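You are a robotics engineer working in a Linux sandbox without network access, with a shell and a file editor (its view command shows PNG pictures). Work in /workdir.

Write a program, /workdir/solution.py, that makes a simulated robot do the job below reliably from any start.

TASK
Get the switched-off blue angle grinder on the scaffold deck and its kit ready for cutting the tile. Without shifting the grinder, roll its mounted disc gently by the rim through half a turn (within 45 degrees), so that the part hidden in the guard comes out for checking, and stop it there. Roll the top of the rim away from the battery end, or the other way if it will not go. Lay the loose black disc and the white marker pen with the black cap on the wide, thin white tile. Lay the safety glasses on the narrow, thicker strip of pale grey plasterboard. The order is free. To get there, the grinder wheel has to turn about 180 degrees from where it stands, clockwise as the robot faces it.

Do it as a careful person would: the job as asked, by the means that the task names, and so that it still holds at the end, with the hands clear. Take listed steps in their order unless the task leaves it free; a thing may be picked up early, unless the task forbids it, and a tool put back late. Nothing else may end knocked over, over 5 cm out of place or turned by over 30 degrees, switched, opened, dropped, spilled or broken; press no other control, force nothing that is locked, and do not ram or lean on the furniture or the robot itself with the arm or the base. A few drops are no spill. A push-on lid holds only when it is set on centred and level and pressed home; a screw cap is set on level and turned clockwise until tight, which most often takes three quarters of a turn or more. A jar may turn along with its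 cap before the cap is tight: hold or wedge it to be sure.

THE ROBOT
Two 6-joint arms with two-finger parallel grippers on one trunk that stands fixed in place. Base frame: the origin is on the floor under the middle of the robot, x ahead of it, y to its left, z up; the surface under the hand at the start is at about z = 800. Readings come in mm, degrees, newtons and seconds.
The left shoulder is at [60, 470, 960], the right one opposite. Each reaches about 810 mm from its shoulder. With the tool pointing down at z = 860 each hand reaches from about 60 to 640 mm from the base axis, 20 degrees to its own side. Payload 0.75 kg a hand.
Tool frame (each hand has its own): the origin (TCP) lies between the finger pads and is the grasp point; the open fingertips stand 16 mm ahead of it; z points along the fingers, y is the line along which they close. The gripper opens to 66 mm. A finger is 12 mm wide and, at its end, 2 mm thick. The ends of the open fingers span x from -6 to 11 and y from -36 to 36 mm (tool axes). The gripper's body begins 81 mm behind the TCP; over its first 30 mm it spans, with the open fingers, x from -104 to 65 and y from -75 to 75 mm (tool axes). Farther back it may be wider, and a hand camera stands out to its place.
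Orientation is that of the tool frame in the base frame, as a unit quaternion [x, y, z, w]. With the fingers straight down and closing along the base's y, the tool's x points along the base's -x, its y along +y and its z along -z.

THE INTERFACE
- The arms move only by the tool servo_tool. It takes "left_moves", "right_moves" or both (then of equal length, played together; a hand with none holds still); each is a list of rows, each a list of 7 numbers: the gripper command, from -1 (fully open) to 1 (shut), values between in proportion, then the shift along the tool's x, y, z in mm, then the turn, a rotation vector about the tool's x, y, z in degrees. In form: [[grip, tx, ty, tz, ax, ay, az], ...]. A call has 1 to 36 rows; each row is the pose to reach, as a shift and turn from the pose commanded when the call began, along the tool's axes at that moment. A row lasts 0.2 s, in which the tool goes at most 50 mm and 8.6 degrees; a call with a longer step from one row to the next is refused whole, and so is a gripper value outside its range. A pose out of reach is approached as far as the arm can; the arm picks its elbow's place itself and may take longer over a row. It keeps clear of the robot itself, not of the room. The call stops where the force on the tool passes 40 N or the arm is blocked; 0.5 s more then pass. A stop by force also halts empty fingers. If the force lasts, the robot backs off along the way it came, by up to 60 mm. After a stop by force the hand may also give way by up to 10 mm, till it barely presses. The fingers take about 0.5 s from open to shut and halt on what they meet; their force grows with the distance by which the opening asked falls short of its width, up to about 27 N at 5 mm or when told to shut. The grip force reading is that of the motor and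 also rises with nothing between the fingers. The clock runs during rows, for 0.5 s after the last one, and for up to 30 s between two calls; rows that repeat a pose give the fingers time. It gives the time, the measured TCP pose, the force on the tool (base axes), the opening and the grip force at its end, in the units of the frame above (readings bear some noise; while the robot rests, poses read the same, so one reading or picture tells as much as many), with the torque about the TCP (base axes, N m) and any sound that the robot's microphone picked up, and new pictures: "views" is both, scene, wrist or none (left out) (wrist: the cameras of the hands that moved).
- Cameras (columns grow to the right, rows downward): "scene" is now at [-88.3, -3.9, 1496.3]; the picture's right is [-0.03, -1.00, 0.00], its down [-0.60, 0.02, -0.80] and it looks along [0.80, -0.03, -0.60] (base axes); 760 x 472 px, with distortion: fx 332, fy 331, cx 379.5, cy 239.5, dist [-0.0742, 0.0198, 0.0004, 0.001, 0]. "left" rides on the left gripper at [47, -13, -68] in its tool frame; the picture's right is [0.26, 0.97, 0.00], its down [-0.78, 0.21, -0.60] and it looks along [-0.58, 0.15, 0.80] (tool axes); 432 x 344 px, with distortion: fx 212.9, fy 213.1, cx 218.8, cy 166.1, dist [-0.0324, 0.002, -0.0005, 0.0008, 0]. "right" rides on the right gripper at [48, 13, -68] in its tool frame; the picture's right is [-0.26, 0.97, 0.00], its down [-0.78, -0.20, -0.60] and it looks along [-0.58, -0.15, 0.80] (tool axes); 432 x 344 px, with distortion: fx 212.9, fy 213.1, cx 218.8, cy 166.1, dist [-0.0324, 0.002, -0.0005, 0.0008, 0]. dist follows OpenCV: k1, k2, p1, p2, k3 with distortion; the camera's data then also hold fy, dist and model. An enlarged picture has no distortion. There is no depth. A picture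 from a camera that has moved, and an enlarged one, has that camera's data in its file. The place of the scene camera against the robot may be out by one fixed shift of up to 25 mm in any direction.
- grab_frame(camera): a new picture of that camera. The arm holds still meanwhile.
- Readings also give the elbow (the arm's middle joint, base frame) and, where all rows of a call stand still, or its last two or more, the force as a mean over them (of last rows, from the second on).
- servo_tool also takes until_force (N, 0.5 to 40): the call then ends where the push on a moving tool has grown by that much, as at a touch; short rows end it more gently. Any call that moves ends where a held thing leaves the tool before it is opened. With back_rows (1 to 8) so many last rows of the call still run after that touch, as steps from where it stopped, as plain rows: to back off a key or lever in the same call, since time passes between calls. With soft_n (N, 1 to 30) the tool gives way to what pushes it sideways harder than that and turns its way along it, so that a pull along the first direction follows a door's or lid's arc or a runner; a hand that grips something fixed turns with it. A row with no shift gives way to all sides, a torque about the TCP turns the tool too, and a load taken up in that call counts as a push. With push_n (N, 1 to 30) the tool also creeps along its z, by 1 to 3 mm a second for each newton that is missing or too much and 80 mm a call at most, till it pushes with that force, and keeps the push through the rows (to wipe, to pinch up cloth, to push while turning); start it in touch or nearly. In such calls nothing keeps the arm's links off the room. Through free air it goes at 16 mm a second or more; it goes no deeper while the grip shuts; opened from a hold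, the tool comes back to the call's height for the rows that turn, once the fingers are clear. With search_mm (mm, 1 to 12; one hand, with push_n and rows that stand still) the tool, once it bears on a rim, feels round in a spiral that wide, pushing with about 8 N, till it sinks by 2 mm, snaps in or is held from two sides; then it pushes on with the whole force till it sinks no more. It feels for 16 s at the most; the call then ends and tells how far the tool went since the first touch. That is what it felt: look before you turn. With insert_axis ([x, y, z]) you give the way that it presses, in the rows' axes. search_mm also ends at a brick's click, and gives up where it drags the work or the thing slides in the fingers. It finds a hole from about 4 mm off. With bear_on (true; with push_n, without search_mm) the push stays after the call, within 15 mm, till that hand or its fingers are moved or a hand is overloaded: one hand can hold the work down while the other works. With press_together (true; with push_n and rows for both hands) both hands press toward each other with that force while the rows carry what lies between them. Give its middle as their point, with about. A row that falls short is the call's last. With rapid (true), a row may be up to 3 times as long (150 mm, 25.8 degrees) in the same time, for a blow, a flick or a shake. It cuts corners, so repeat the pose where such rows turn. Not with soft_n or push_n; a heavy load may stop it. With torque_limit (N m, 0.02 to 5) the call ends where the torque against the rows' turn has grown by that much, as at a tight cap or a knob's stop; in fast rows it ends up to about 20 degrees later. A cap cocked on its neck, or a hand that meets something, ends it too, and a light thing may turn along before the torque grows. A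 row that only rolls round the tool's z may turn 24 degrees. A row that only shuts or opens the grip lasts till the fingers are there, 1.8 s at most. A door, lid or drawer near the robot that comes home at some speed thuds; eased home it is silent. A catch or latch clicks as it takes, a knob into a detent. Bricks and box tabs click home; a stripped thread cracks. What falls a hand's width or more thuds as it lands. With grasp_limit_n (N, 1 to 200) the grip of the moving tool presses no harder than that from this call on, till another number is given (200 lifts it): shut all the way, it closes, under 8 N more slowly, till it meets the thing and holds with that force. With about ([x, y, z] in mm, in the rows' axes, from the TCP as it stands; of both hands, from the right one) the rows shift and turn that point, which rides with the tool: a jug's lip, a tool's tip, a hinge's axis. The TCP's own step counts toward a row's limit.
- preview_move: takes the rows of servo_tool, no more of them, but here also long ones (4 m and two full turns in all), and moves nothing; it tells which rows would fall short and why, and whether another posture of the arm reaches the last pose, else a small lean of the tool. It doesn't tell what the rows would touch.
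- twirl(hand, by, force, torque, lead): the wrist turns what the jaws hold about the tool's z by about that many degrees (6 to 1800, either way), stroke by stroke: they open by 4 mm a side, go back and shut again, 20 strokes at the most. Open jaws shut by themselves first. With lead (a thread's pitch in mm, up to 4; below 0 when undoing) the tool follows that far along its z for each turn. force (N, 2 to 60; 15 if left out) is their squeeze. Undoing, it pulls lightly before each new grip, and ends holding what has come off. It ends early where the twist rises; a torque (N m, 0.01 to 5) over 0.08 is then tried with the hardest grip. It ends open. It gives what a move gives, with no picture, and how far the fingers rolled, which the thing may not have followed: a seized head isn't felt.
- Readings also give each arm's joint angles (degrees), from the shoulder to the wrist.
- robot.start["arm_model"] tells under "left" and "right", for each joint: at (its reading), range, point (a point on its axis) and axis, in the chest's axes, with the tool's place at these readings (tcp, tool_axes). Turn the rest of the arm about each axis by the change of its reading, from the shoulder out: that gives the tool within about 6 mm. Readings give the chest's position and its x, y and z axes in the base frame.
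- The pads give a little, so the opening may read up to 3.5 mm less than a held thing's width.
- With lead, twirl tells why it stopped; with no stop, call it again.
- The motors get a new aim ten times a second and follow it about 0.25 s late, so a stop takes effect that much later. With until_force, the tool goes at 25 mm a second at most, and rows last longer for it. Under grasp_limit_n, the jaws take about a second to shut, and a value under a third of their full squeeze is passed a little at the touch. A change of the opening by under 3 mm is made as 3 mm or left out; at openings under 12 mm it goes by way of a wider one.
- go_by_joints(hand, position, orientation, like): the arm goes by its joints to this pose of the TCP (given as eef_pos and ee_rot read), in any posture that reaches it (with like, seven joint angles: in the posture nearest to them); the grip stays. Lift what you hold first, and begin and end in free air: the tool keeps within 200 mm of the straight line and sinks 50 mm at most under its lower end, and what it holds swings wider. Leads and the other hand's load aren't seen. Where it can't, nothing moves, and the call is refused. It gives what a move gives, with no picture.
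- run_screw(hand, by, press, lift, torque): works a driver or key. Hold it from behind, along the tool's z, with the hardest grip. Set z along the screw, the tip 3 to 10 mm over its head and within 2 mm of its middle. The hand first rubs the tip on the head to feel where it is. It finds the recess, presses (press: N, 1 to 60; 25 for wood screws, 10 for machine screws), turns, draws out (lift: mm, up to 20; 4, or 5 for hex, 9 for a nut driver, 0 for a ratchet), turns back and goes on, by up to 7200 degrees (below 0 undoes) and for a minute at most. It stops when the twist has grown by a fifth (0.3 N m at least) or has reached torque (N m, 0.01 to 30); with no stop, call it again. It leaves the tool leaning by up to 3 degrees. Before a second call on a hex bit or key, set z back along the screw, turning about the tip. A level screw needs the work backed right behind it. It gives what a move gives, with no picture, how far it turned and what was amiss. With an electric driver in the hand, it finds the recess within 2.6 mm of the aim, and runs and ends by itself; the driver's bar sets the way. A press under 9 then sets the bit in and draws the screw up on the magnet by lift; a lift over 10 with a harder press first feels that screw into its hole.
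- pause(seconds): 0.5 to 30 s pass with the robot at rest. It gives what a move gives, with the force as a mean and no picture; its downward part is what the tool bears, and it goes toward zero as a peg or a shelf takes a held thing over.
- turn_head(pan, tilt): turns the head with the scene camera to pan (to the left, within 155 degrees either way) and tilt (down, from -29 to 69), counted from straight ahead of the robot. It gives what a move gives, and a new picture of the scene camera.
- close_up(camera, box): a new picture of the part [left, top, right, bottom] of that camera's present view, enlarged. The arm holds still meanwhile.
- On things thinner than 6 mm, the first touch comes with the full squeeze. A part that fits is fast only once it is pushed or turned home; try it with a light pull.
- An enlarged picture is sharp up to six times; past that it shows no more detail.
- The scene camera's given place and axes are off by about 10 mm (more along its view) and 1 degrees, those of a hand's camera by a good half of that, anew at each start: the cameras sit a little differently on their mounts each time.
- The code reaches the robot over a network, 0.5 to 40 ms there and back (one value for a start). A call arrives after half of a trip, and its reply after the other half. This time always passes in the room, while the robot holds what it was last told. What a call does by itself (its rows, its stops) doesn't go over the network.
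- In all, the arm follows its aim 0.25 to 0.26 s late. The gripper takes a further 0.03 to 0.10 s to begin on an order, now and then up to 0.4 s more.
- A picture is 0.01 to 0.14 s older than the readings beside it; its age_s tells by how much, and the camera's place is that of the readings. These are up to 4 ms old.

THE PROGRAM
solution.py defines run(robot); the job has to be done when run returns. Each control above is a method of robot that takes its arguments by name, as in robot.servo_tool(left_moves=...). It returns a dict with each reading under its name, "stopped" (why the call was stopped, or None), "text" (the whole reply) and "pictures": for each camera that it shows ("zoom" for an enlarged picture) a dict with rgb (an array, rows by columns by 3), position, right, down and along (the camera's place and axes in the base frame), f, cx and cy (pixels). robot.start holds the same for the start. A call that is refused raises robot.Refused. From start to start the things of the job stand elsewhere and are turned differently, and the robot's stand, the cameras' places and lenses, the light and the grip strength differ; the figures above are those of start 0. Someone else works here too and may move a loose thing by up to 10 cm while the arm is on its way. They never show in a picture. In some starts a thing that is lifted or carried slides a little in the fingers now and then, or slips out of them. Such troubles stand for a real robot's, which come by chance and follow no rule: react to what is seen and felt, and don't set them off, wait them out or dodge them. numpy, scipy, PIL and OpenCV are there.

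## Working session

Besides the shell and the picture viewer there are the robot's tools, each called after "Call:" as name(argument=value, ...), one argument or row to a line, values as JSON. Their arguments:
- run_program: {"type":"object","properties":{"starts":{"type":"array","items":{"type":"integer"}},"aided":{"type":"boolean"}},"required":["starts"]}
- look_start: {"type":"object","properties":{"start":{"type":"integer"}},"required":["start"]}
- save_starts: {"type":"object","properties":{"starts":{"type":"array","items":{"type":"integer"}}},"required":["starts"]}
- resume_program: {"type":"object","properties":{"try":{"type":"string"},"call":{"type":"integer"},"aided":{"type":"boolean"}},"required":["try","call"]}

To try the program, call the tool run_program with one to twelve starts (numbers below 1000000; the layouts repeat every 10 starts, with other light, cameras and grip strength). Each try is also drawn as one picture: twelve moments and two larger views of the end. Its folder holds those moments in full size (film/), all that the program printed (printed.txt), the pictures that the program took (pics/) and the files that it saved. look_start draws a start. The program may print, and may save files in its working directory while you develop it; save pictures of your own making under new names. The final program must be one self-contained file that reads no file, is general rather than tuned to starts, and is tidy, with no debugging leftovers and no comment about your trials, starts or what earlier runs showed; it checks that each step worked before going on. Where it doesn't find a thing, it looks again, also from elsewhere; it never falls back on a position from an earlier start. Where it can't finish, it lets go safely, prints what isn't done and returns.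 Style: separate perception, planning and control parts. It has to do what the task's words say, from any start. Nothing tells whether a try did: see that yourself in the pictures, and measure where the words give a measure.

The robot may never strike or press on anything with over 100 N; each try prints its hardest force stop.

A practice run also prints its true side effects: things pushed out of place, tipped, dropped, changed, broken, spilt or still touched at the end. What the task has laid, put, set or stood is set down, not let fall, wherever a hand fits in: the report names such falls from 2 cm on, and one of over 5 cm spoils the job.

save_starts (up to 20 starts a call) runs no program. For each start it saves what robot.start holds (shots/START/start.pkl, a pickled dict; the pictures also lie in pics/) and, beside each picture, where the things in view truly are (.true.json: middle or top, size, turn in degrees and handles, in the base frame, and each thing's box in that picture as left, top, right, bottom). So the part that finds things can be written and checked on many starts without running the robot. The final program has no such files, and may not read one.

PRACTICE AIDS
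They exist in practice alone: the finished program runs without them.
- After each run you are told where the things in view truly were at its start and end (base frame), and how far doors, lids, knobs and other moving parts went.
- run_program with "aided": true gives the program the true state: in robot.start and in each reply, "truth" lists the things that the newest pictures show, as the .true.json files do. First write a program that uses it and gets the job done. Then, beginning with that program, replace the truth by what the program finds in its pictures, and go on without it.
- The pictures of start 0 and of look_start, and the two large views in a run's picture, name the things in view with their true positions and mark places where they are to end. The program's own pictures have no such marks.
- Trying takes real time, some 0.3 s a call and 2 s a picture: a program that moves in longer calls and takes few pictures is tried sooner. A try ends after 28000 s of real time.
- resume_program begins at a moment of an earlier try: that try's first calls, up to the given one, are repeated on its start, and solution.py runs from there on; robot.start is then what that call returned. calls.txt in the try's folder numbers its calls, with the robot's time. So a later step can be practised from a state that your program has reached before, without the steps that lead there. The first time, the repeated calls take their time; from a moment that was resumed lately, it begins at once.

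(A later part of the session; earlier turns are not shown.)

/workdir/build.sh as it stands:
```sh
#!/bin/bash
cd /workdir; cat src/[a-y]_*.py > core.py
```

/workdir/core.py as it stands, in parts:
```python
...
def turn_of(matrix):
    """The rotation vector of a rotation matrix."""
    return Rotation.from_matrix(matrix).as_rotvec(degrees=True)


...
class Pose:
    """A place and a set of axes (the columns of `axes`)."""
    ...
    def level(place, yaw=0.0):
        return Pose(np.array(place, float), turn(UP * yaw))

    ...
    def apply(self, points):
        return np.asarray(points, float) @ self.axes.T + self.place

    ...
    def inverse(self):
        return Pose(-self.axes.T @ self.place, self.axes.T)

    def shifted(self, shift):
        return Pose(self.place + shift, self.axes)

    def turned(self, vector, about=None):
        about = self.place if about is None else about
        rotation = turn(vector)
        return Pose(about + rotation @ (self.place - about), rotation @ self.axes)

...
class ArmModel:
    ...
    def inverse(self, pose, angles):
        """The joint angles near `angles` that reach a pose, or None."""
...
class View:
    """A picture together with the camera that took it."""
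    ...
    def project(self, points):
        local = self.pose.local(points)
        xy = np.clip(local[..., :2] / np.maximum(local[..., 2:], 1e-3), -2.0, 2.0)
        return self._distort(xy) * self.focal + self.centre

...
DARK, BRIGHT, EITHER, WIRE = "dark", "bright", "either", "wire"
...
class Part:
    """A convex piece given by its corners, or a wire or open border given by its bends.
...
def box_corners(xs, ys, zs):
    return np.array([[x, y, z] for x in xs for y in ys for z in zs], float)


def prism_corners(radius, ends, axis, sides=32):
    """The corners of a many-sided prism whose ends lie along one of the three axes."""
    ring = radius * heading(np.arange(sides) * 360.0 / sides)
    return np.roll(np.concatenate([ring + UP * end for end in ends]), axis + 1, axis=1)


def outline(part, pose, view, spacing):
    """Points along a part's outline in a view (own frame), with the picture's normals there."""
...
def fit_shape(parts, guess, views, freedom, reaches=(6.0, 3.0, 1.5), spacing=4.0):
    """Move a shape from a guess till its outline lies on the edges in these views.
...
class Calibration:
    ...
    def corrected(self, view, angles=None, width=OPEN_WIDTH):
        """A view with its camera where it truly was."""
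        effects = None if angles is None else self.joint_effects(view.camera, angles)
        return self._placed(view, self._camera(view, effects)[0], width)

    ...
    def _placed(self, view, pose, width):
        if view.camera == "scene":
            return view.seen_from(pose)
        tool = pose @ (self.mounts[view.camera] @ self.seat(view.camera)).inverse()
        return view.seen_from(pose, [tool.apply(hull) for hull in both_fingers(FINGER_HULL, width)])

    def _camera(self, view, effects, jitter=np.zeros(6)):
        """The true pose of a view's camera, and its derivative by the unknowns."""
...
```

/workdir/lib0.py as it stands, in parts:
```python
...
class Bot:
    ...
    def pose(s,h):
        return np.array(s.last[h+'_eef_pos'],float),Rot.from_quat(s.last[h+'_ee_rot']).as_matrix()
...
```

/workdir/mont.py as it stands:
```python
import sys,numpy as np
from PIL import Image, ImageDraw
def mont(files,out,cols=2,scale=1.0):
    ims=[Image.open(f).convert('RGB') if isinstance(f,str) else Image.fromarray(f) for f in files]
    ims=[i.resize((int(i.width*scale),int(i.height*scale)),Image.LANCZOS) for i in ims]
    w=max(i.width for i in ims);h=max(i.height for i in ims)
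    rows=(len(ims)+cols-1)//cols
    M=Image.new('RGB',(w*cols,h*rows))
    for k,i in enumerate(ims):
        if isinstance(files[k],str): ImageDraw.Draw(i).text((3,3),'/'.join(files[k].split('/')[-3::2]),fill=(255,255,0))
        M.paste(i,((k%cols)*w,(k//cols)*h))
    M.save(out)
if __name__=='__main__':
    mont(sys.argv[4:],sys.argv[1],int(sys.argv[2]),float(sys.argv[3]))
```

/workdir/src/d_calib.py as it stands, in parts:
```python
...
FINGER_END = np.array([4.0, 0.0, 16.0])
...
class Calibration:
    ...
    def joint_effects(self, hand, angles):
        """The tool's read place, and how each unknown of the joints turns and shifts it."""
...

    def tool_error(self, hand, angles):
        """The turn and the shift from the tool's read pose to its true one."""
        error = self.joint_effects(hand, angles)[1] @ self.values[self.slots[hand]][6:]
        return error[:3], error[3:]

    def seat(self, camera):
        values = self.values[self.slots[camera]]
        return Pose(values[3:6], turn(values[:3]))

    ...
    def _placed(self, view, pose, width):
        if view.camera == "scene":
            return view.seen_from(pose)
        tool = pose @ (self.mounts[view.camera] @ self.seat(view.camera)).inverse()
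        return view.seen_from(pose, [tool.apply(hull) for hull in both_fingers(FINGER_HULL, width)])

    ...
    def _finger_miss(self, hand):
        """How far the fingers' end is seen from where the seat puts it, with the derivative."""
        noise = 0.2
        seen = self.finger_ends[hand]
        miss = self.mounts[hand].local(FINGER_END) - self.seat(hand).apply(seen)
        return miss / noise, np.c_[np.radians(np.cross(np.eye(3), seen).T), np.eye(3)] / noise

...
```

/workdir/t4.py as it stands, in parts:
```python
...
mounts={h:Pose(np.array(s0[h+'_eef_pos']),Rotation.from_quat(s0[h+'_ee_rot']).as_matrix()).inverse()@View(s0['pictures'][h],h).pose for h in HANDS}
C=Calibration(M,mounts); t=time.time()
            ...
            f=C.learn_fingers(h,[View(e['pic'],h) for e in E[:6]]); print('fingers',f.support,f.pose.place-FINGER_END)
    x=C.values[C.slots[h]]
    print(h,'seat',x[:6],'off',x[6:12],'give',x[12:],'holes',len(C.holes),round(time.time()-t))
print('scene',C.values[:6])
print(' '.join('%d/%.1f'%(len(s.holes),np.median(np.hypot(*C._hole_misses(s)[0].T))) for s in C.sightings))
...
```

View /workdir/start0/pics/000_scene.png

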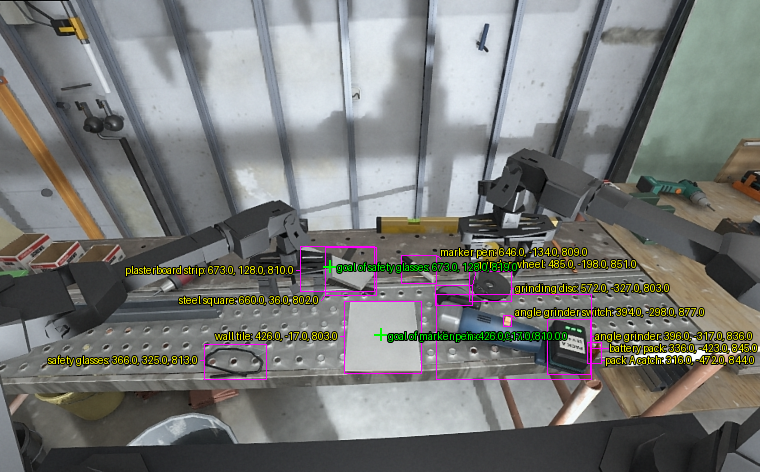

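```bash
cd /workdir && cat solution.py | tail -60; ls runs runs/006_start4 runs/006_start4/pics | head -120; cat shots/4/pics/*scene*.true.json | head -c 3500
```

```text
    def pose(s,h):
        return np.array(s.last[h+'_eef_pos'],float),Rot.from_quat(s.last[h+'_ee_rot']).as_matrix()
    def upd(s,r):
        s.last.update(r); return r
    def go(s,h,p,R,grip=None,step=30,astep=7,hold=1,verbose=True,**kw):
        p=np.array(p,float)
        if grip is not None: s.grip[h]=grip
        p0,R0=s.cmd[h]
        d=R0.T@(p-p0); rv=Rot.from_matrix(R0.T@R).as_rotvec(degrees=True)
        n=int(max(1,np.ceil(np.linalg.norm(d)/step),np.ceil(np.linalg.norm(rv)/astep)))
        rows=[[s.grip[h],*(d*k/n),*(rv*k/n)] for k in list(range(1,n+1))+[n]*hold]
        r=s.upd(s.r.servo_tool(**{h+'_moves':[[float(x) for x in r] for r in rows]},**kw))
        s.cmd[h]=(p,R)
        pm,Rm=s.pose(h)
        if verbose: print(h,'t',r['t'],'cmd',p.round(1),'err',(pm-p).round(1),'rot',Rot.from_matrix(Rm@R.T).as_rotvec(degrees=True).round(1),'F',r[h+'_wrist_force'],'w',r[h+'_gripper_width'],r['stopped'])
        return r
    def zoom(s,cam,pic,P,half):
        d=np.array(P)-pic['position']; z=d@pic['along']
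        x,y=d@pic['right']/z,d@pic['down']/z
        r2=x*x+y*y; k=1+pic['dist'][0]*r2+pic['dist'][1]*r2*r2
        u,v=pic['cx']+pic['f']*x*k,pic['cy']+pic['f']*y*k
        H,W=pic['rgb'].shape[:2]
        box=[int(max(0,u-half)),int(max(0,v-half*H/W)),int(min(W,u+half)),int(min(H,v+half*H/W))]
        return s.r.close_up(camera=cam,box=box)
def orient(yaw,lean=0,to=0):
    return Rot.from_rotvec(Rz(to)@[0,-lean,0],degrees=True).as_matrix()@Rz(yaw)@DOWN
def run(robot):
    b=Bot(robot)
    T={t['name']:t for t in robot.start['truth']}
    log=[]
    def snap(h,tag,P=None):
        r=robot.grab_frame(camera=h)
        e=dict(tag=tag,hand=h,pic=r['pictures'][h],read={k:v for k,v in b.last.items() if k not in('pictures','text','truth')},cmd=b.cmd[h])
        if P is not None: e['zoom']=b.zoom(h,e['pic'],P,120)['pictures']['zoom']
        log.append(e)
    b.go('left',[300,520,1080],DOWN,verbose=False)
    b.go('right',[300,-560,1080],DOWN,verbose=False)
    r=robot.turn_head(pan=0,tilt=48)
    pic=r['pictures']['scene']; log.append(dict(tag='scene',pic=pic))
    for y in (-400,-130,130,400):
        r=b.zoom('scene',pic,[520,y,800],110); log.append(dict(tag='zoom',pic=r['pictures']['zoom']))
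    for n in ['grinder wheel','grinding disc','marker pen','safety glasses']:
        r=b.zoom('scene',pic,T[n]['centre'],63); log.append(dict(tag=n,pic=r['pictures']['zoom']))
    for h,sg in (('right',-1),('left',1)):
        P=[([430,330,980],0,0,0),([430,250,980],0,0,0),([430,200,960],-30,0,0),([430,150,950],-60,0,0),([400,150,930],-100,0,0),([400,150,930],-150,0,0),
           ([400,200,930],-90,20,-90),([400,200,930],-40,20,90),([450,150,940],-30,20,-30),([500,120,940],-30,35,-30),([420,180,940],-30,15,150),([420,180,940],20,0,0),([400,220,940],70,0,0)]
        for p,yaw,lean,to in P:
            p=np.array(p)*[1,sg,1]
            if h=='right' and p[1]<-90: p[2]=max(p[2],950)
            b.go(h,p,orient(yaw*sg,lean,to*sg),hold=2,verbose=False); snap(h,'%d,%d,%d'%(yaw,lean,to))
        c=np.array(T['grinder wheel' if h=='right' else 'safety glasses']['centre'])
        for yaw in ((-100,-60,-23,20,67,110,157) if h=='right' else (110,70,20,-20,-70,-120,-170)):
            d=Rz(yaw)@[-45,0,0]
            b.go(h,c+d+[0,0,95 if h=='right' else 60],orient(yaw),hold=2,verbose=False); snap(h,'obj',c+[0,0,15])
        if h=='left':
            for yaw in (-90,0):
                b.go(h,[300,100,1150],orient(yaw,40,-50),hold=2,verbose=False,grip=0.3)
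                r=b.zoom('scene',pic,np.array([300,100,1170]),90); log.append(dict(tag='finger',pic=r['pictures']['zoom'],read={k:v for k,v in b.last.items() if k not in('pictures','text','truth')}))
        b.go(h,[300,sg*540,1080],DOWN,verbose=False)
    pickle.dump(dict(log=log,T=T,model=robot.start['arm_model']),open('log.pkl','wb'))
runs:
002_start1
003_start4
004_start0
004_start4
005_start0
005_start1
005_start4
006_start4

runs/006_start4:
cal.pkl
calls.txt
film
film.png
log.pkl
pics
printed.txt
solution.py

runs/006_start4/pics:
000_left.json
000_left.png
000_right.json
000_right.png
000_scene.json
000_scene.png
004_scene.json
004_scene.png
005_zoom.json
005_zoom.png
006_zoom.json
006_zoom.png
007_zoom.json
007_zoom.png
008_zoom.json
008_zoom.png
009_zoom.json
009_zoom.png
010_zoom.json
010_zoom.png
011_zoom.json
011_zoom.png
012_zoom.json
012_zoom.png
014_right.json
014_right.png
016_right.json
016_right.png
019_right.json
019_right.png
021_right.json
021_right.png
023_right.json
023_right.png
026_right.json
026_right.png
028_right.json
028_right.png
031_right.json
031_right.png
033_right.json
033_right.png
035_right.json
035_right.png
038_right.json
038_right.png
040_right.json
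040_right.png
043_right.json
043_right.png
045_right.json
045_right.png
046_zoom.json
046_zoom.png
048_right.json
048_right.png
049_zoom.json
049_zoom.png
052_right.json
052_right.png
053_zoom.json
053_zoom.png
055_right.json
055_right.png
056_zoom.json
056_zoom.png
058_right.json
058_right.png
059_zoom.json
059_zoom.png
062_right.json
062_right.png
063_zoom.json
063_zoom.png
065_right.json
065_right.png
066_zoom.json
066_zoom.png
070_left.json
070_left.png
072_left.json
072_left.png
075_left.json
075_left.png
077_left.json
077_left.png
079_left.json
079_left.png
082_left.json
082_left.png
084_left.json
084_left.png
087_left.json
087_left.png
089_left.json
089_left.png
091_left.json
091_left.png
094_left.json
{"time_s": 0.0, "things": [{"name": "grinder wheel", "centre": [435.0, -248.0, 851.0], "moves": "turns", "axis": [0.92, -0.4, 0.0], "pivot": [435.0, -248.0, 851.0], "now": -0.0, "shut_open": [0.0, 360.0], "box": [490, 211, 539, 238]}, {"name": "grinding disc", "centre": [522.0, -377.0, 803.0], "size": [115.0, 112.0, 6.0], "yaw": 30.0, "tilt": 0, "foot_top_z": [800.0, 806.0], "box": [533, 195, 588, 235]}, {"name": "wall tile", "centre": [384.0, 0.0, 803.0], "size": [170.0, 200.0, 7.0], "yaw": -2.0, "tilt": 0, "foot_top_z": [800.0, 807.0], "box": [329, 229, 439, 305]}, {"name": "marker pen", "centre": [636.0, -109.0, 809.0], "size": [130.0, 19.0, 19.0], "yaw": -162.0, "tilt": 0, "foot_top_z": [799.0, 819.0], "box": [420, 156, 448, 197]}, {"name": "safety glasses", "centre": [371.0, 262.0, 813.0], "size": [143.0, 91.0, 29.0], "yaw": 99.0, "tilt": 0, "foot_top_z": [798.0, 828.0], "box": [215, 250, 287, 291]}, {"name": "plasterboard strip", "centre": [623.0, 78.0, 810.0], "size": [270.0, 75.0, 12.0], "yaw": -122.0, "tilt": 1, "foot_top_z": [800.0, 820.0], "box": [311, 150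, 412, 213]}, {"name": "angle grinder switch", "centre": [344.0, -348.0, 877.0], "handles": [[347.0, -349.0, 881.0]], "moves": "turns", "axis": [-0.4, -0.92, 0.0], "pivot": [341.0, -347.0, 870.0], "now": -0.0, "shut_open": [0.0, 60.0], "box": [578, 253, 589, 267]}, {"name": "angle grinder", "centre": [346.0, -367.0, 836.0], "size": [344.0, 106.0, 72.0], "yaw": 67.0, "tilt": 0, "foot_top_z": [799.0, 872.0], "box": [489, 224, 675, 336]}, {"name": "steel square", "centre": [610.0, -14.0, 802.0], "size": [170.0, 144.0, 4.0], "yaw": -22.0, "tilt": 0, "foot_top_z": [800.0, 804.0], "box": [349, 156, 413, 219]}, {"name": "battery pack", "centre": [286.0, -473.0, 845.0], "size": [70.0, 100.0, 50.0], "yaw": 67.0, "tilt": 0, "foot_top_z": [820.0, 870.0], "box": [630, 263, 686, 332]}, {"name": "pack A catch", "centre": [266.0, -522.0, 844.0], "handles": [[264.0, -526.0, 864.0]], "moves": "turns", "axis": [-0.92, 0.4, 0.0], "pivot": [270.0, -510.0, 850.0], "now": -0.0, "shut_open": [0.0, 28.0], "box": [684, 295, 701, 320]}, {"name": "tape measure", "centre": [655.0, -404.0, 818.0], "size": [79.0, 80.0, 37.0], "yaw": -40.0, "tilt": 0, "foot_top_z": [800.0, 837.0], "box": [540, 151, 584, 186]}]}
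```

```bash
cd /workdir && export OMP_NUM_THREADS=1 && P=runs/006_start4/pics && python3 mont.py tmp/m1.png 2 1.0 $P/009_zoom.png $P/010_zoom.png $P/011_zoom.png $P/012_zoom.png && python3 mont.py tmp/m2.png 3 1.2 $P/046_zoom.png $P/049_zoom.png $P/053_zoom.png $P/056_zoom.png $P/059_zoom.png $P/063_zoom.png $P/066_zoom.png $P/052_right.png $P/062_right.png; ls $P | tail -50 | grep png
```

```text
079_left.png
082_left.png
084_left.png
087_left.png
089_left.png
091_left.png
094_left.png
096_left.png
099_left.png
101_left.png
102_zoom.png
104_left.png
105_zoom.png
108_left.png
109_zoom.png
111_left.png
112_zoom.png
114_left.png
115_zoom.png
118_left.png
119_zoom.png
121_left.png
122_zoom.png
125_zoom.png
127_zoom.png
```

View /workdir/tmp/m1.png

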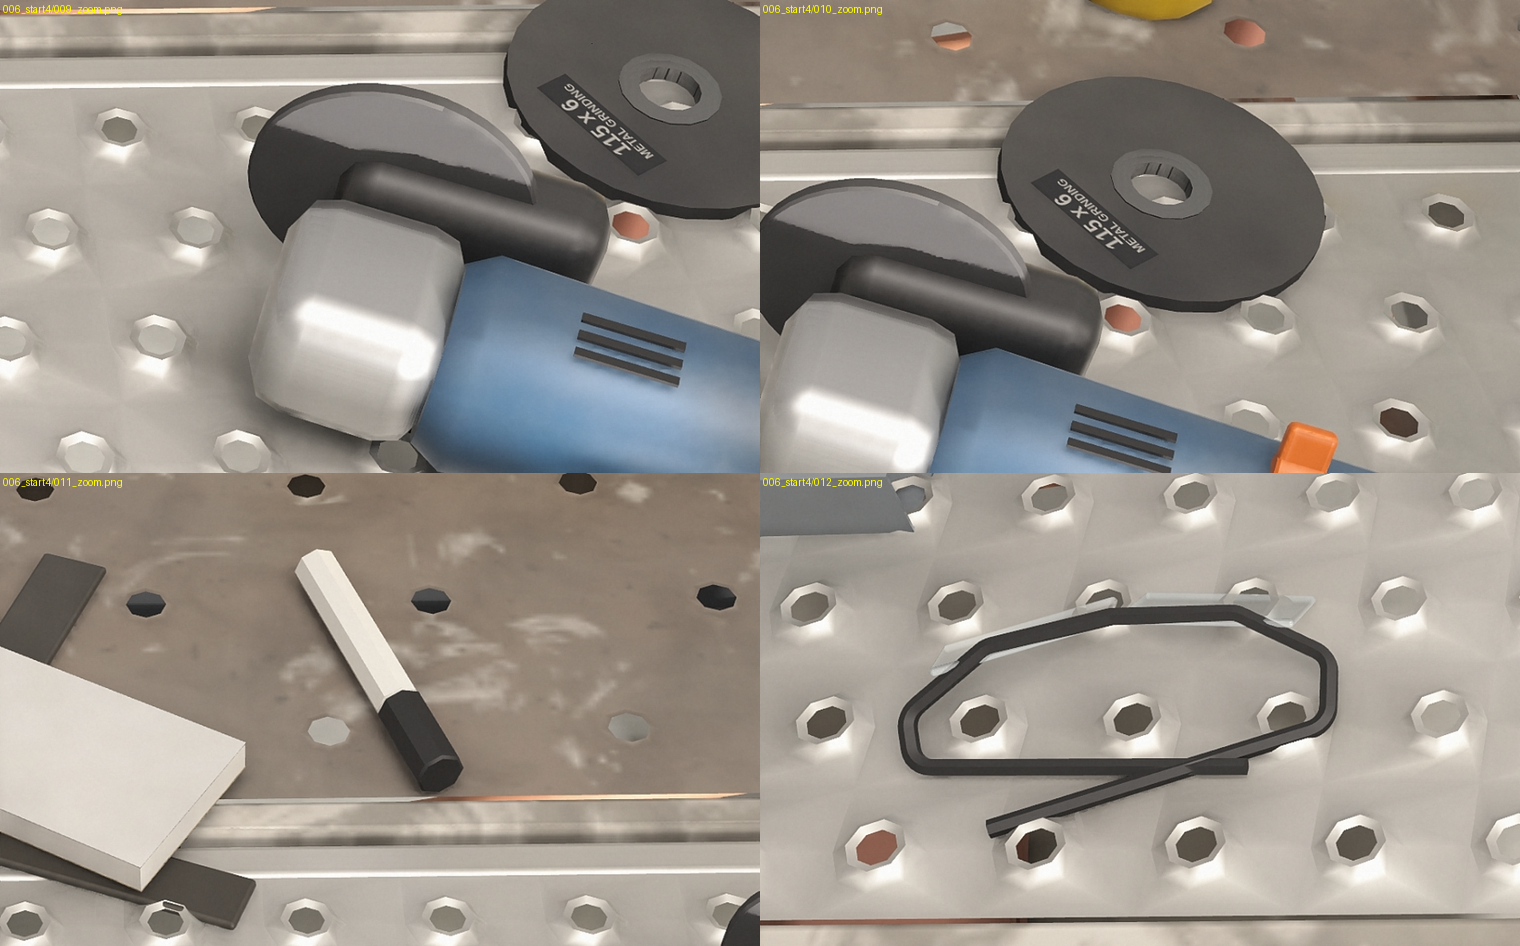

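View /workdir/tmp/m2.png

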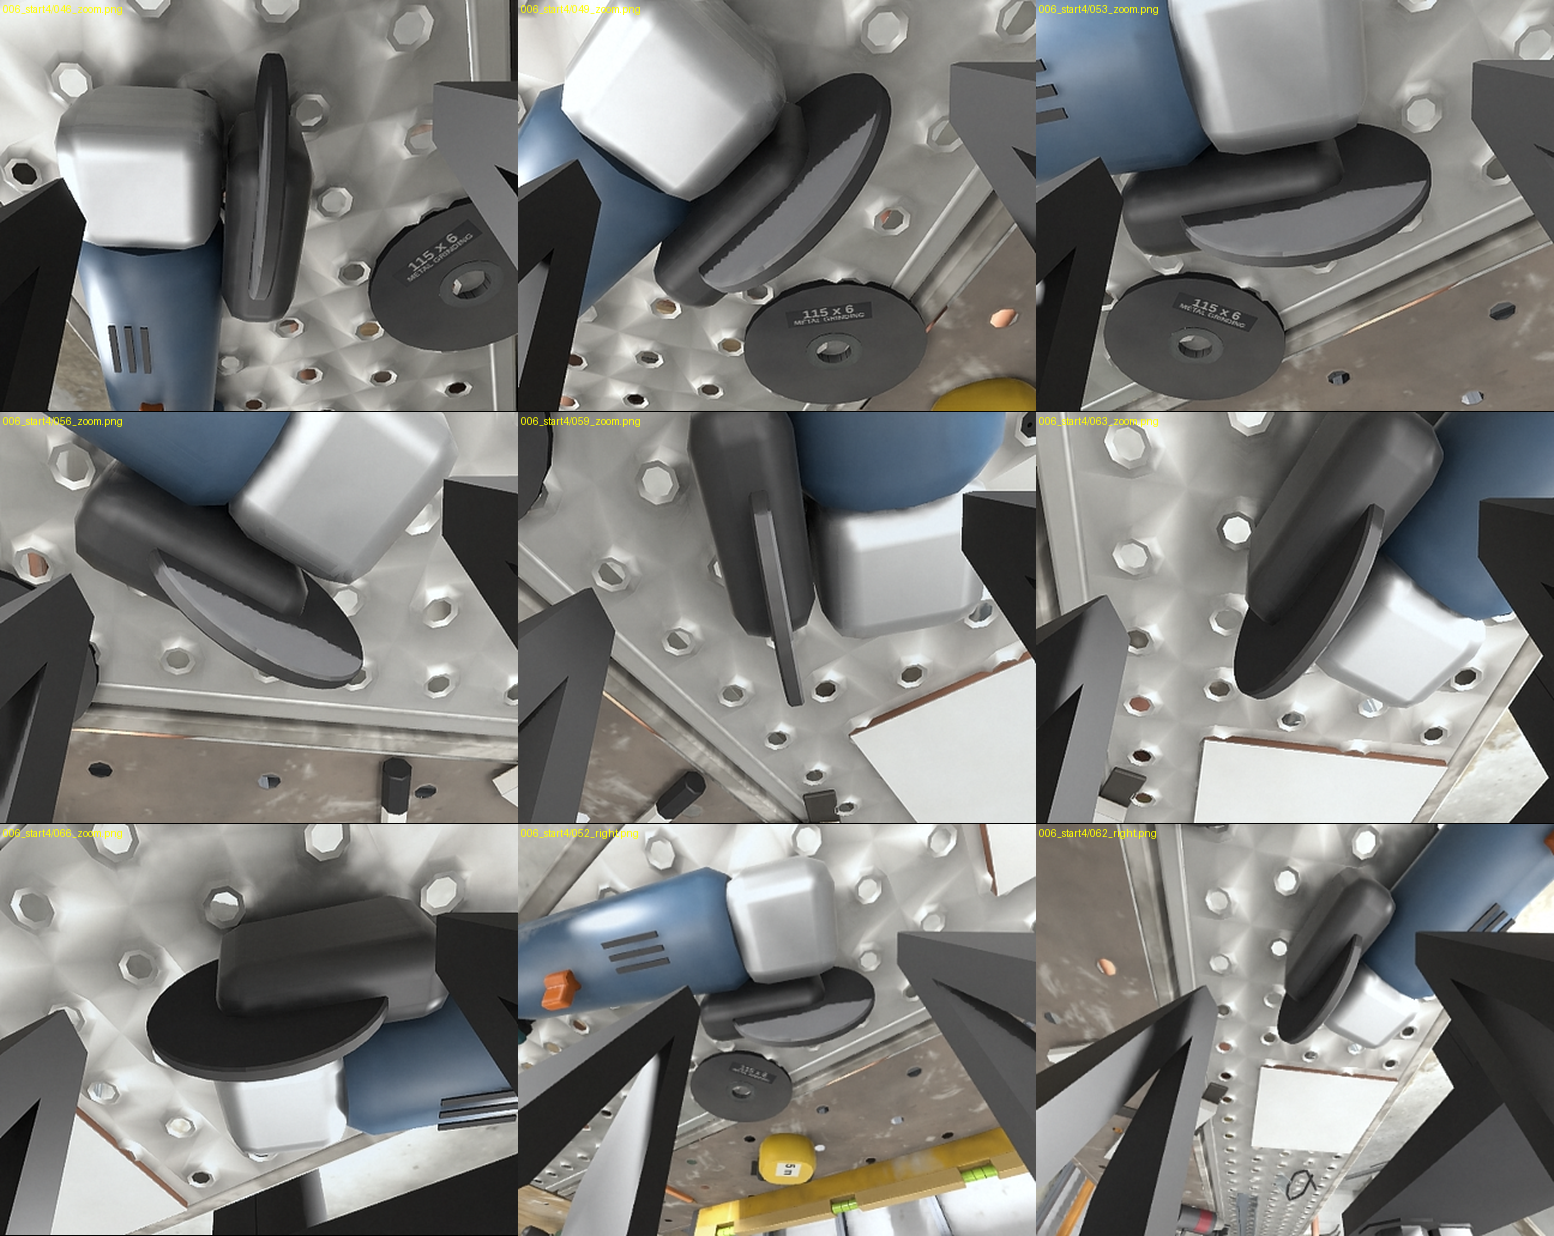

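```bash
cd /workdir && export OMP_NUM_THREADS=1 && P=runs/006_start4/pics && python3 mont.py tmp/m2.png 3 1.2 $P/102_zoom.png $P/105_zoom.png $P/109_zoom.png $P/112_zoom.png $P/115_zoom.png $P/119_zoom.png $P/122_zoom.png $P/125_zoom.png $P/127_zoom.png; python3 t4.py runs/006_start4 20
```

```text
[(0.53, 35.0, -5.0), (0.12, 35.0, -60.0), (0.11, 35.0, -65.0), (0.09, 0.0, 0.0)]
fingers 1.0 [ 2.15  1.53 -0.25]
right seat [-0.16  1.25 -0.77 -5.78  2.3  13.95] off [-0.78  0.06  0.36  1.78 -0.5  -3.11] give [-0.3   0.07  0.2   0.12 -0.02 -0.05] holes 82 7
[(0.86, -5.0, 0.0), (0.31, -5.0, -50.0), (0.16, -50.0, -20.0), (0.07, -50.0, 30.0)]
fingers 1.0 [-0.2   0.74  3.78]
left seat [  0.31   0.24   0.06   0.5    6.09 -10.12] off [-0.55 -0.16  0.29  0.84  0.45  1.22] give [-0.07  0.21 -0.14  0.1   0.01 -0.06] holes 102 15
scene [-0.47 -0.46  0.6   8.33  8.79 24.69]
21/0.2 16/0.6 20/0.4 27/0.3 18/0.7 17/1.0 15/1.1 13/1.0 9/1.1 7/1.1 9/0.7 21/0.6 10/1.2 7/0.6 15/1.0 8/1.2 13/0.7 16/1.3 13/0.9 5/0.6 12/0.9 10/0.9 15/0.7 9/1.3 24/1.3 28/0.9 15/1.1 18/1.1 10/1.2 11/1.6 12/1.7 15/0.6 9/0.4 5/0.9 20/1.0 21/0.7 17/1.4 13/0.7 10/0.8 8/2.1 7/3.0 12/2.7 13/2.7 10/1.3
mean [-4.41  1.48  2.16] d/dx [-0.57  0.03  0.01] d/dy [-0.15 -0.75 -0.01] res [1.07 1.46 1.03] far z [798.8 797.3 797.  797.9 797.3 797.6 798.2 797.5 799.5 799.4 798.2 807.6 799.5]
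0 [0.6 1.9 2.2 2.7 1.8 1.9 2.  2.5 2. ]
1 [1.9 4.4 4.7 6.3 2.4 2.1 2.3 2.3 2.3 2.6 2.5]
2 [2.4 2.3 4.  2.3 2.6 3.1 5.4 2.4 2.7 2.5 2.5 2.9]
3 [2.5 2.3 2.9 2.6 5.1 2.5 3.9 2.5 1.1 3.2 5.7 3.1 0.8 2.2 2.5]
4 [2.7 1.8 2.9 2.2 2.3 2.  2.3 2.2 2.1 2.6 2.2 2.1 2.3 2.3]
```

View /workdir/tmp/m2.png

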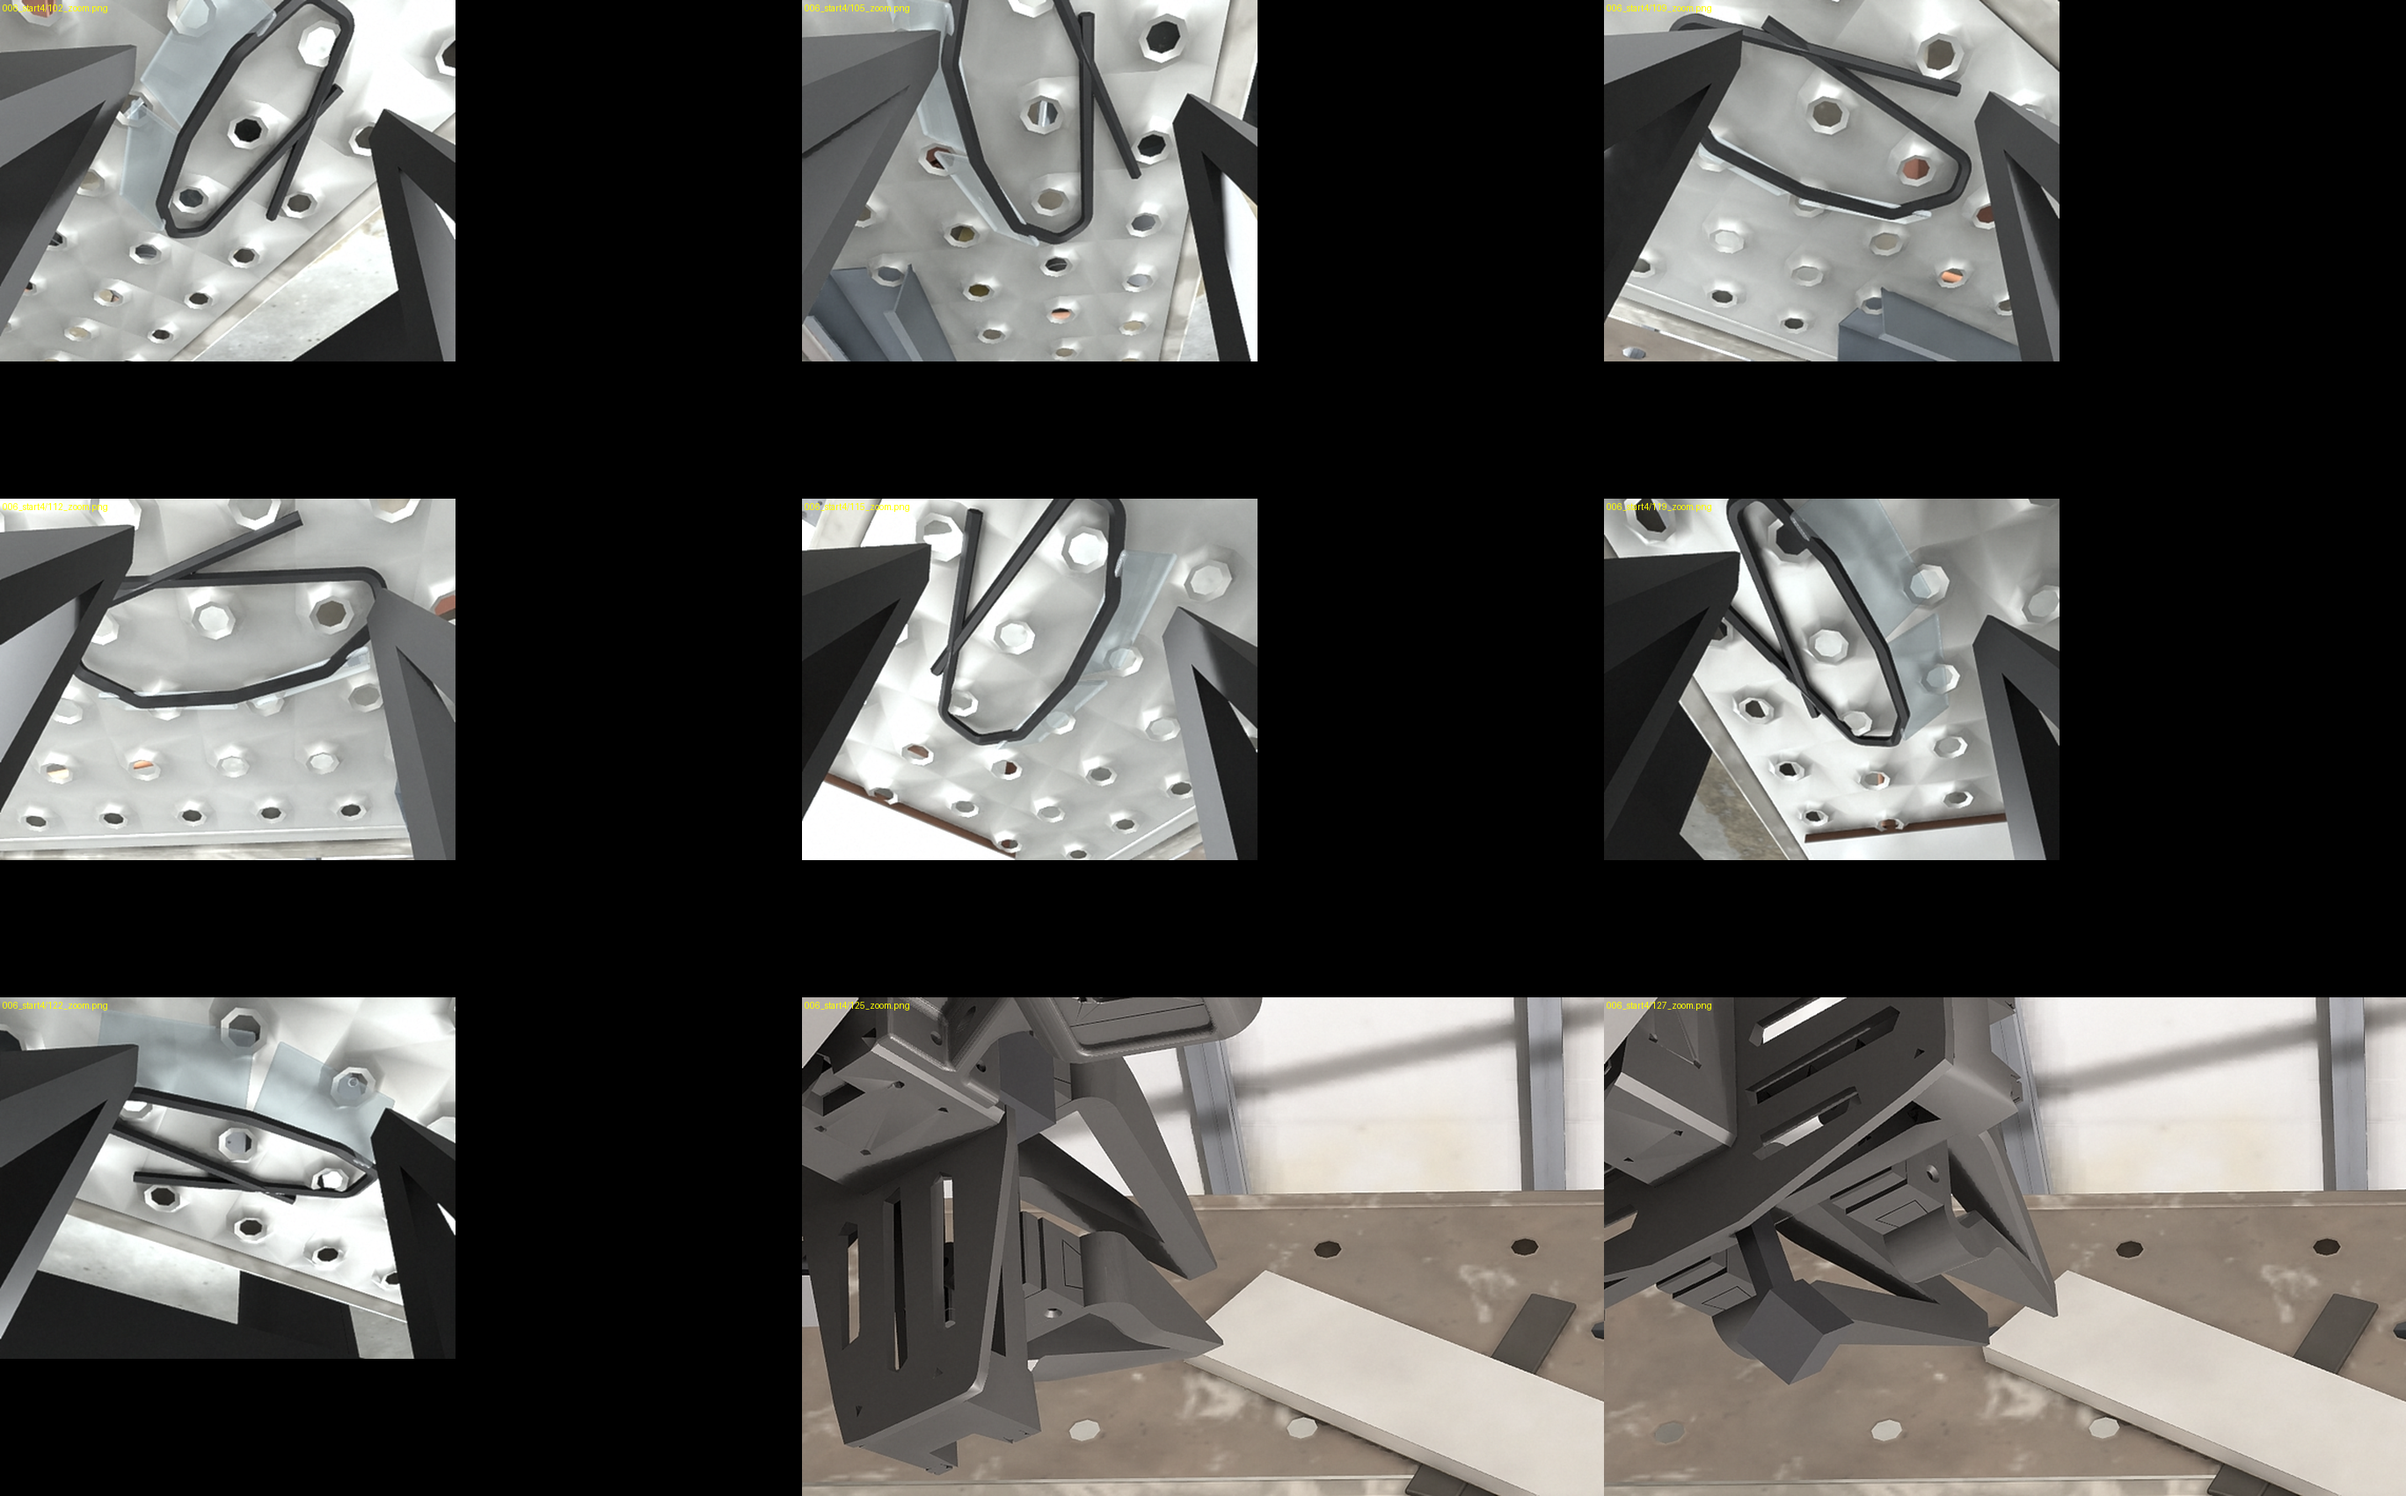

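```bash
cd /workdir && export OMP_NUM_THREADS=1 && python3 - <<'E'
s=open('src/d_calib.py').read()
s=s.replace("""        noise = 0.2
        seen = self.finger_ends[hand]""","""        noise = 1.5
        seen = self.finger_ends[hand]""")
s=s.replace('''    def tool_error(self, hand, angles):
        """The turn and the shift from the tool's read pose to its true one."""
        error = self.joint_effects(hand, angles)[1] @ self.values[self.slots[hand]][6:]
        return error[:3], error[3:]
''','''    def true_tool(self, hand, read, angles):
        """Where the tool truly is, given its read pose and the joint angles."""
        error = self.joint_effects(hand, angles)[1] @ self.values[self.slots[hand]][6:]
        camera = read.turned(error[:3]).shifted(error[3:]) @ self.mounts[hand] @ self.seat(hand)
        return camera @ self.lookout(hand).inverse()

    def lookout(self, hand):
        """The pose of a hand's camera in the frame of its fingers."""
        camera = self.mounts[hand] @ self.seat(hand)
        if hand in self.finger_ends:
            return camera.shifted(FINGER_END - camera.apply(self.finger_ends[hand]))
        return camera
''')
s=s.replace("tool = pose @ (self.mounts[view.camera] @ self.seat(view.camera)).inverse()","tool = pose @ self.lookout(view.camera).inverse()")
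open('src/d_calib.py','w').write(s)
s=open('t4.py').read()
s=s.replace("    x=C.values[C.slots[h]]\n","    x=C.values[C.slots[h]]\n    print('finger off',(C.mounts[h]@C.seat(h)).place-C.lookout(h).place)\n")
open('t4.py','w').write(s)
E
./build.sh; for r in 005_start0 005_start1 005_start4 006_start4; do python3 t4.py runs/$r 20 | grep -E "seat|finger off|mean|scene"; done
```

```text
finger off [-0.01 -0.94  0.63]
right seat [-0.34 -0.13  0.06  1.38  1.13 15.63] off [ 0.45 -0.17  0.39 -0.81  0.29  1.91] give [ 0.04 -0.23 -0.15  0.16  0.06 -0.02] holes 124 9
finger off [-0.11 -0.09  1.04]
left seat [ 0.14  0.43  0.22  0.06 -3.1  -3.26] off [ 0.29 -0.21  0.01 -1.55  1.13  1.56] give [ 0.16 -0.03  0.28 -0.02  0.01  0.03] holes 132 17
scene [ -0.87   0.42   0.89 -13.52  -1.35  29.74]
mean [-3.91  1.27  3.24] d/dx [-0.57 -0.07 -0.65] d/dy [-0.33 -0.43 -0.14] res [0.87 1.08 6.2 ] far z [798.6 798.6 798.5 793.8 802.3 799.1 799.3 799.3 799.4 797.8 800.5 799.1 799.5]
finger off [-0.72 -1.13 -0.02]
right seat [0.18 0.14 0.21 4.79 5.68 8.94] off [ 0.05 -0.37 -0.03  0.03 -0.49  0.64] give [ 0.36 -0.03  0.01 -0.05  0.06 -0.  ] holes 96 9
finger off [0.33 0.37 0.76]
left seat [ 0.18  0.72  0.48  0.53 -3.82 -8.34] off [-2.07 -1.01  0.11  3.84  2.79  1.07] give [ 0.15  0.71 -0.31  0.12  0.2  -0.08] holes 119 17
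scene [-0.56 -1.5   0.07 -1.16 14.69 -2.87]
mean [-6.1   4.15  2.32] d/dx [0.12 1.71 0.52] d/dy [-1.82 -0.4   0.12] res [1.91 0.56 0.97] far z [798.9 799.1 798.7 799.1 798.7 799.3 799.5 800.3 799.4 799.8 799.6 802.2]
finger off [0.39 1.68 0.59]
right seat [-0.28  0.41 -0.02 -3.98  1.39 14.15] off [ 0.06 -0.32  0.38  1.6  -0.66 -4.22] give [-0.1   0.11  0.03 -0.1   0.04  0.02] holes 91 9
finger off [-0.37 -0.11  0.52]
left seat [ 0.27  0.27  0.13  0.16  5.65 -9.75] off [-0.55 -0.55  0.41  0.77  0.32  1.27] give [ 0.07  0.32 -0.22 -0.35  0.07  0.08] holes 116 17
scene [-0.38 -0.35  0.54  6.66  9.54 23.07]
mean [-3.87  1.42  2.43] d/dx [-0.75 -0.05 -0.4 ] d/dy [-0.27 -0.6  -0.01] res [0.97 0.8  1.17] far z [799.3 797.9 797.4 802.4 798.  798.3 798.7 798.2 798.2 799.6 800.9 798.  810.5 798.9 799.8 802.1]
finger off [ 0.7   1.44 -0.31]
right seat [-0.33  0.49  0.02 -4.37  1.67 13.31] off [-0.02  0.2   0.36  1.73 -0.57 -4.21] give [-0.37 -0.    0.15  0.02 -0.05 -0.05] holes 82 9
finger off [-0.53  0.26  0.58]
left seat [ 0.33  0.22  0.05  0.61  5.92 -9.59] off [-0.53 -0.25  0.23  0.84  0.45  1.25] give [-0.1   0.38  0.03  0.14  0.02 -0.06] holes 101 17
scene [-0.47 -0.4   0.57  7.34  9.   24.7 ]
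mean [-4.67  1.54  2.14] d/dx [-0.61  0.06 -0.01] d/dy [-0.19 -0.76 -0.  ] res [1.03 1.41 1.01] far z [799.  797.2 797.3 797.9 797.4 797.8 797.9 797.4 799.3 799.5 797.9 807.1 799.5]
```

```bash
cd /workdir && export OMP_NUM_THREADS=1 && cat > objv.py <<'E'
from core import *
import pickle
from mont import mont
np.set_printoptions(suppress=True,precision=2,linewidth=170)
L=pickle.load(open('runs/006_start4/log.pkl','rb')); C=pickle.load(open('runs/006_start4/cal.pkl','rb'))
V={'left':[],'right':[]}; Z={'left':[],'right':[]}
for e in L['log']:
    if e['tag']=='obj':
        v=View(e['pic'],e['hand'])
        s=[s for s in C.sightings if np.allclose(s.view.pose.place,v.pose.place)][0]
        p=C._camera(s.view,s.effects,s.jitter)[0]
        V[e['hand']].append(C._placed(v,p,66)); z=View(e['zoom'],e['hand'])
        assert np.allclose(z.pose.axes,v.pose.axes,atol=2e-3)
        Z[e['hand']].append(C._placed(z,p,66))
S={e['tag']:C.corrected(View(e['pic'],'scene')) for e in L['log'] if e['tag'] in ('grinder wheel','grinding disc','marker pen','safety glasses','scene')}
def draw(view,parts,pose,scale=1,spacing=2):
    im=cv2.resize(view.rgb,None,fx=scale,fy=scale,interpolation=cv2.INTER_CUBIC)
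    for p in parts:
        pts,_=outline(p,pose,view,spacing)
        for u in view.project(pose.apply(pts)):
            cv2.circle(im,tuple(np.round((u+0.5)*scale*16-8).astype(int)),12,(255,0,0) if p.look else (0,255,0),-1,cv2.LINE_AA,4)
    return im
E
cat > t8.py <<'E'
from objv import *
print(L['T']['grinder wheel'])
def model(r,t):
    return [Part(prism_corners(r,(-t/2,t/2),0),DARK),Part(box_corners((-15,15),(-58,20),(-50,25))),Part(box_corners((-72,-13),(-30,30),(-50,22))),Part(box_corners((-72,-13),(-200,-25),(-50,22)))]
g=Pose.level([432,-245,851],-23.4)
for r,t in ((48,4),(49,4),(50,4),(51,4),(50,3),(50,5)):
    f=fit_shape(model(r,t),g,Z['right'],np.r_[1,0.01,4,8,8,5]); print(r,t,f.pose.place,f.pose.yaw,turn_of(f.pose.axes),f.support,f.count)
f=fit_shape(model(50,4),g,Z['right'],np.r_[1,0.01,4,8,8,5])
mont([draw(v,model(50,4),f.pose,1.2) for v in Z['right']]+[draw(S['grinder wheel'],model(50,4),f.pose,0.68)],'tmp/m1.png',3)
E
python3 t8.py
```

```text
{'name': 'grinder wheel', 'centre': [435.0, -248.0, 851.0], 'moves': 'turns', 'axis': [0.92, -0.4, 0.0], 'pivot': [435.0, -248.0, 851.0], 'now': -0.0, 'shut_open': [0.0, 360.0]}
48 4 [ 430.97 -246.29  849.58] -24.93716018440273 [  1.21   0.25 -24.94] 0.9846153846153847 130
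49 4 [ 430.29 -247.08  849.2 ] -25.408180787182953 [  1.35   0.28 -25.41] 0.9777777777777777 135
50 4 [ 429.77 -247.97  848.87] -25.624749834962195 [  1.21   0.25 -25.63] 0.9361702127659575 141
51 4 [ 428.84 -248.66  848.57] -26.365648999001735 [  1.14   0.24 -26.37] 0.891156462585034 147
50 3 [ 429.62 -247.64  848.94] -26.01852759548473 [  1.68   0.35 -26.03] 0.950354609929078 141
50 5 [ 430.03 -248.3   848.69] -25.18129580138393 [ -0.55  -0.11 -25.18] 0.8835616438356164 146
```

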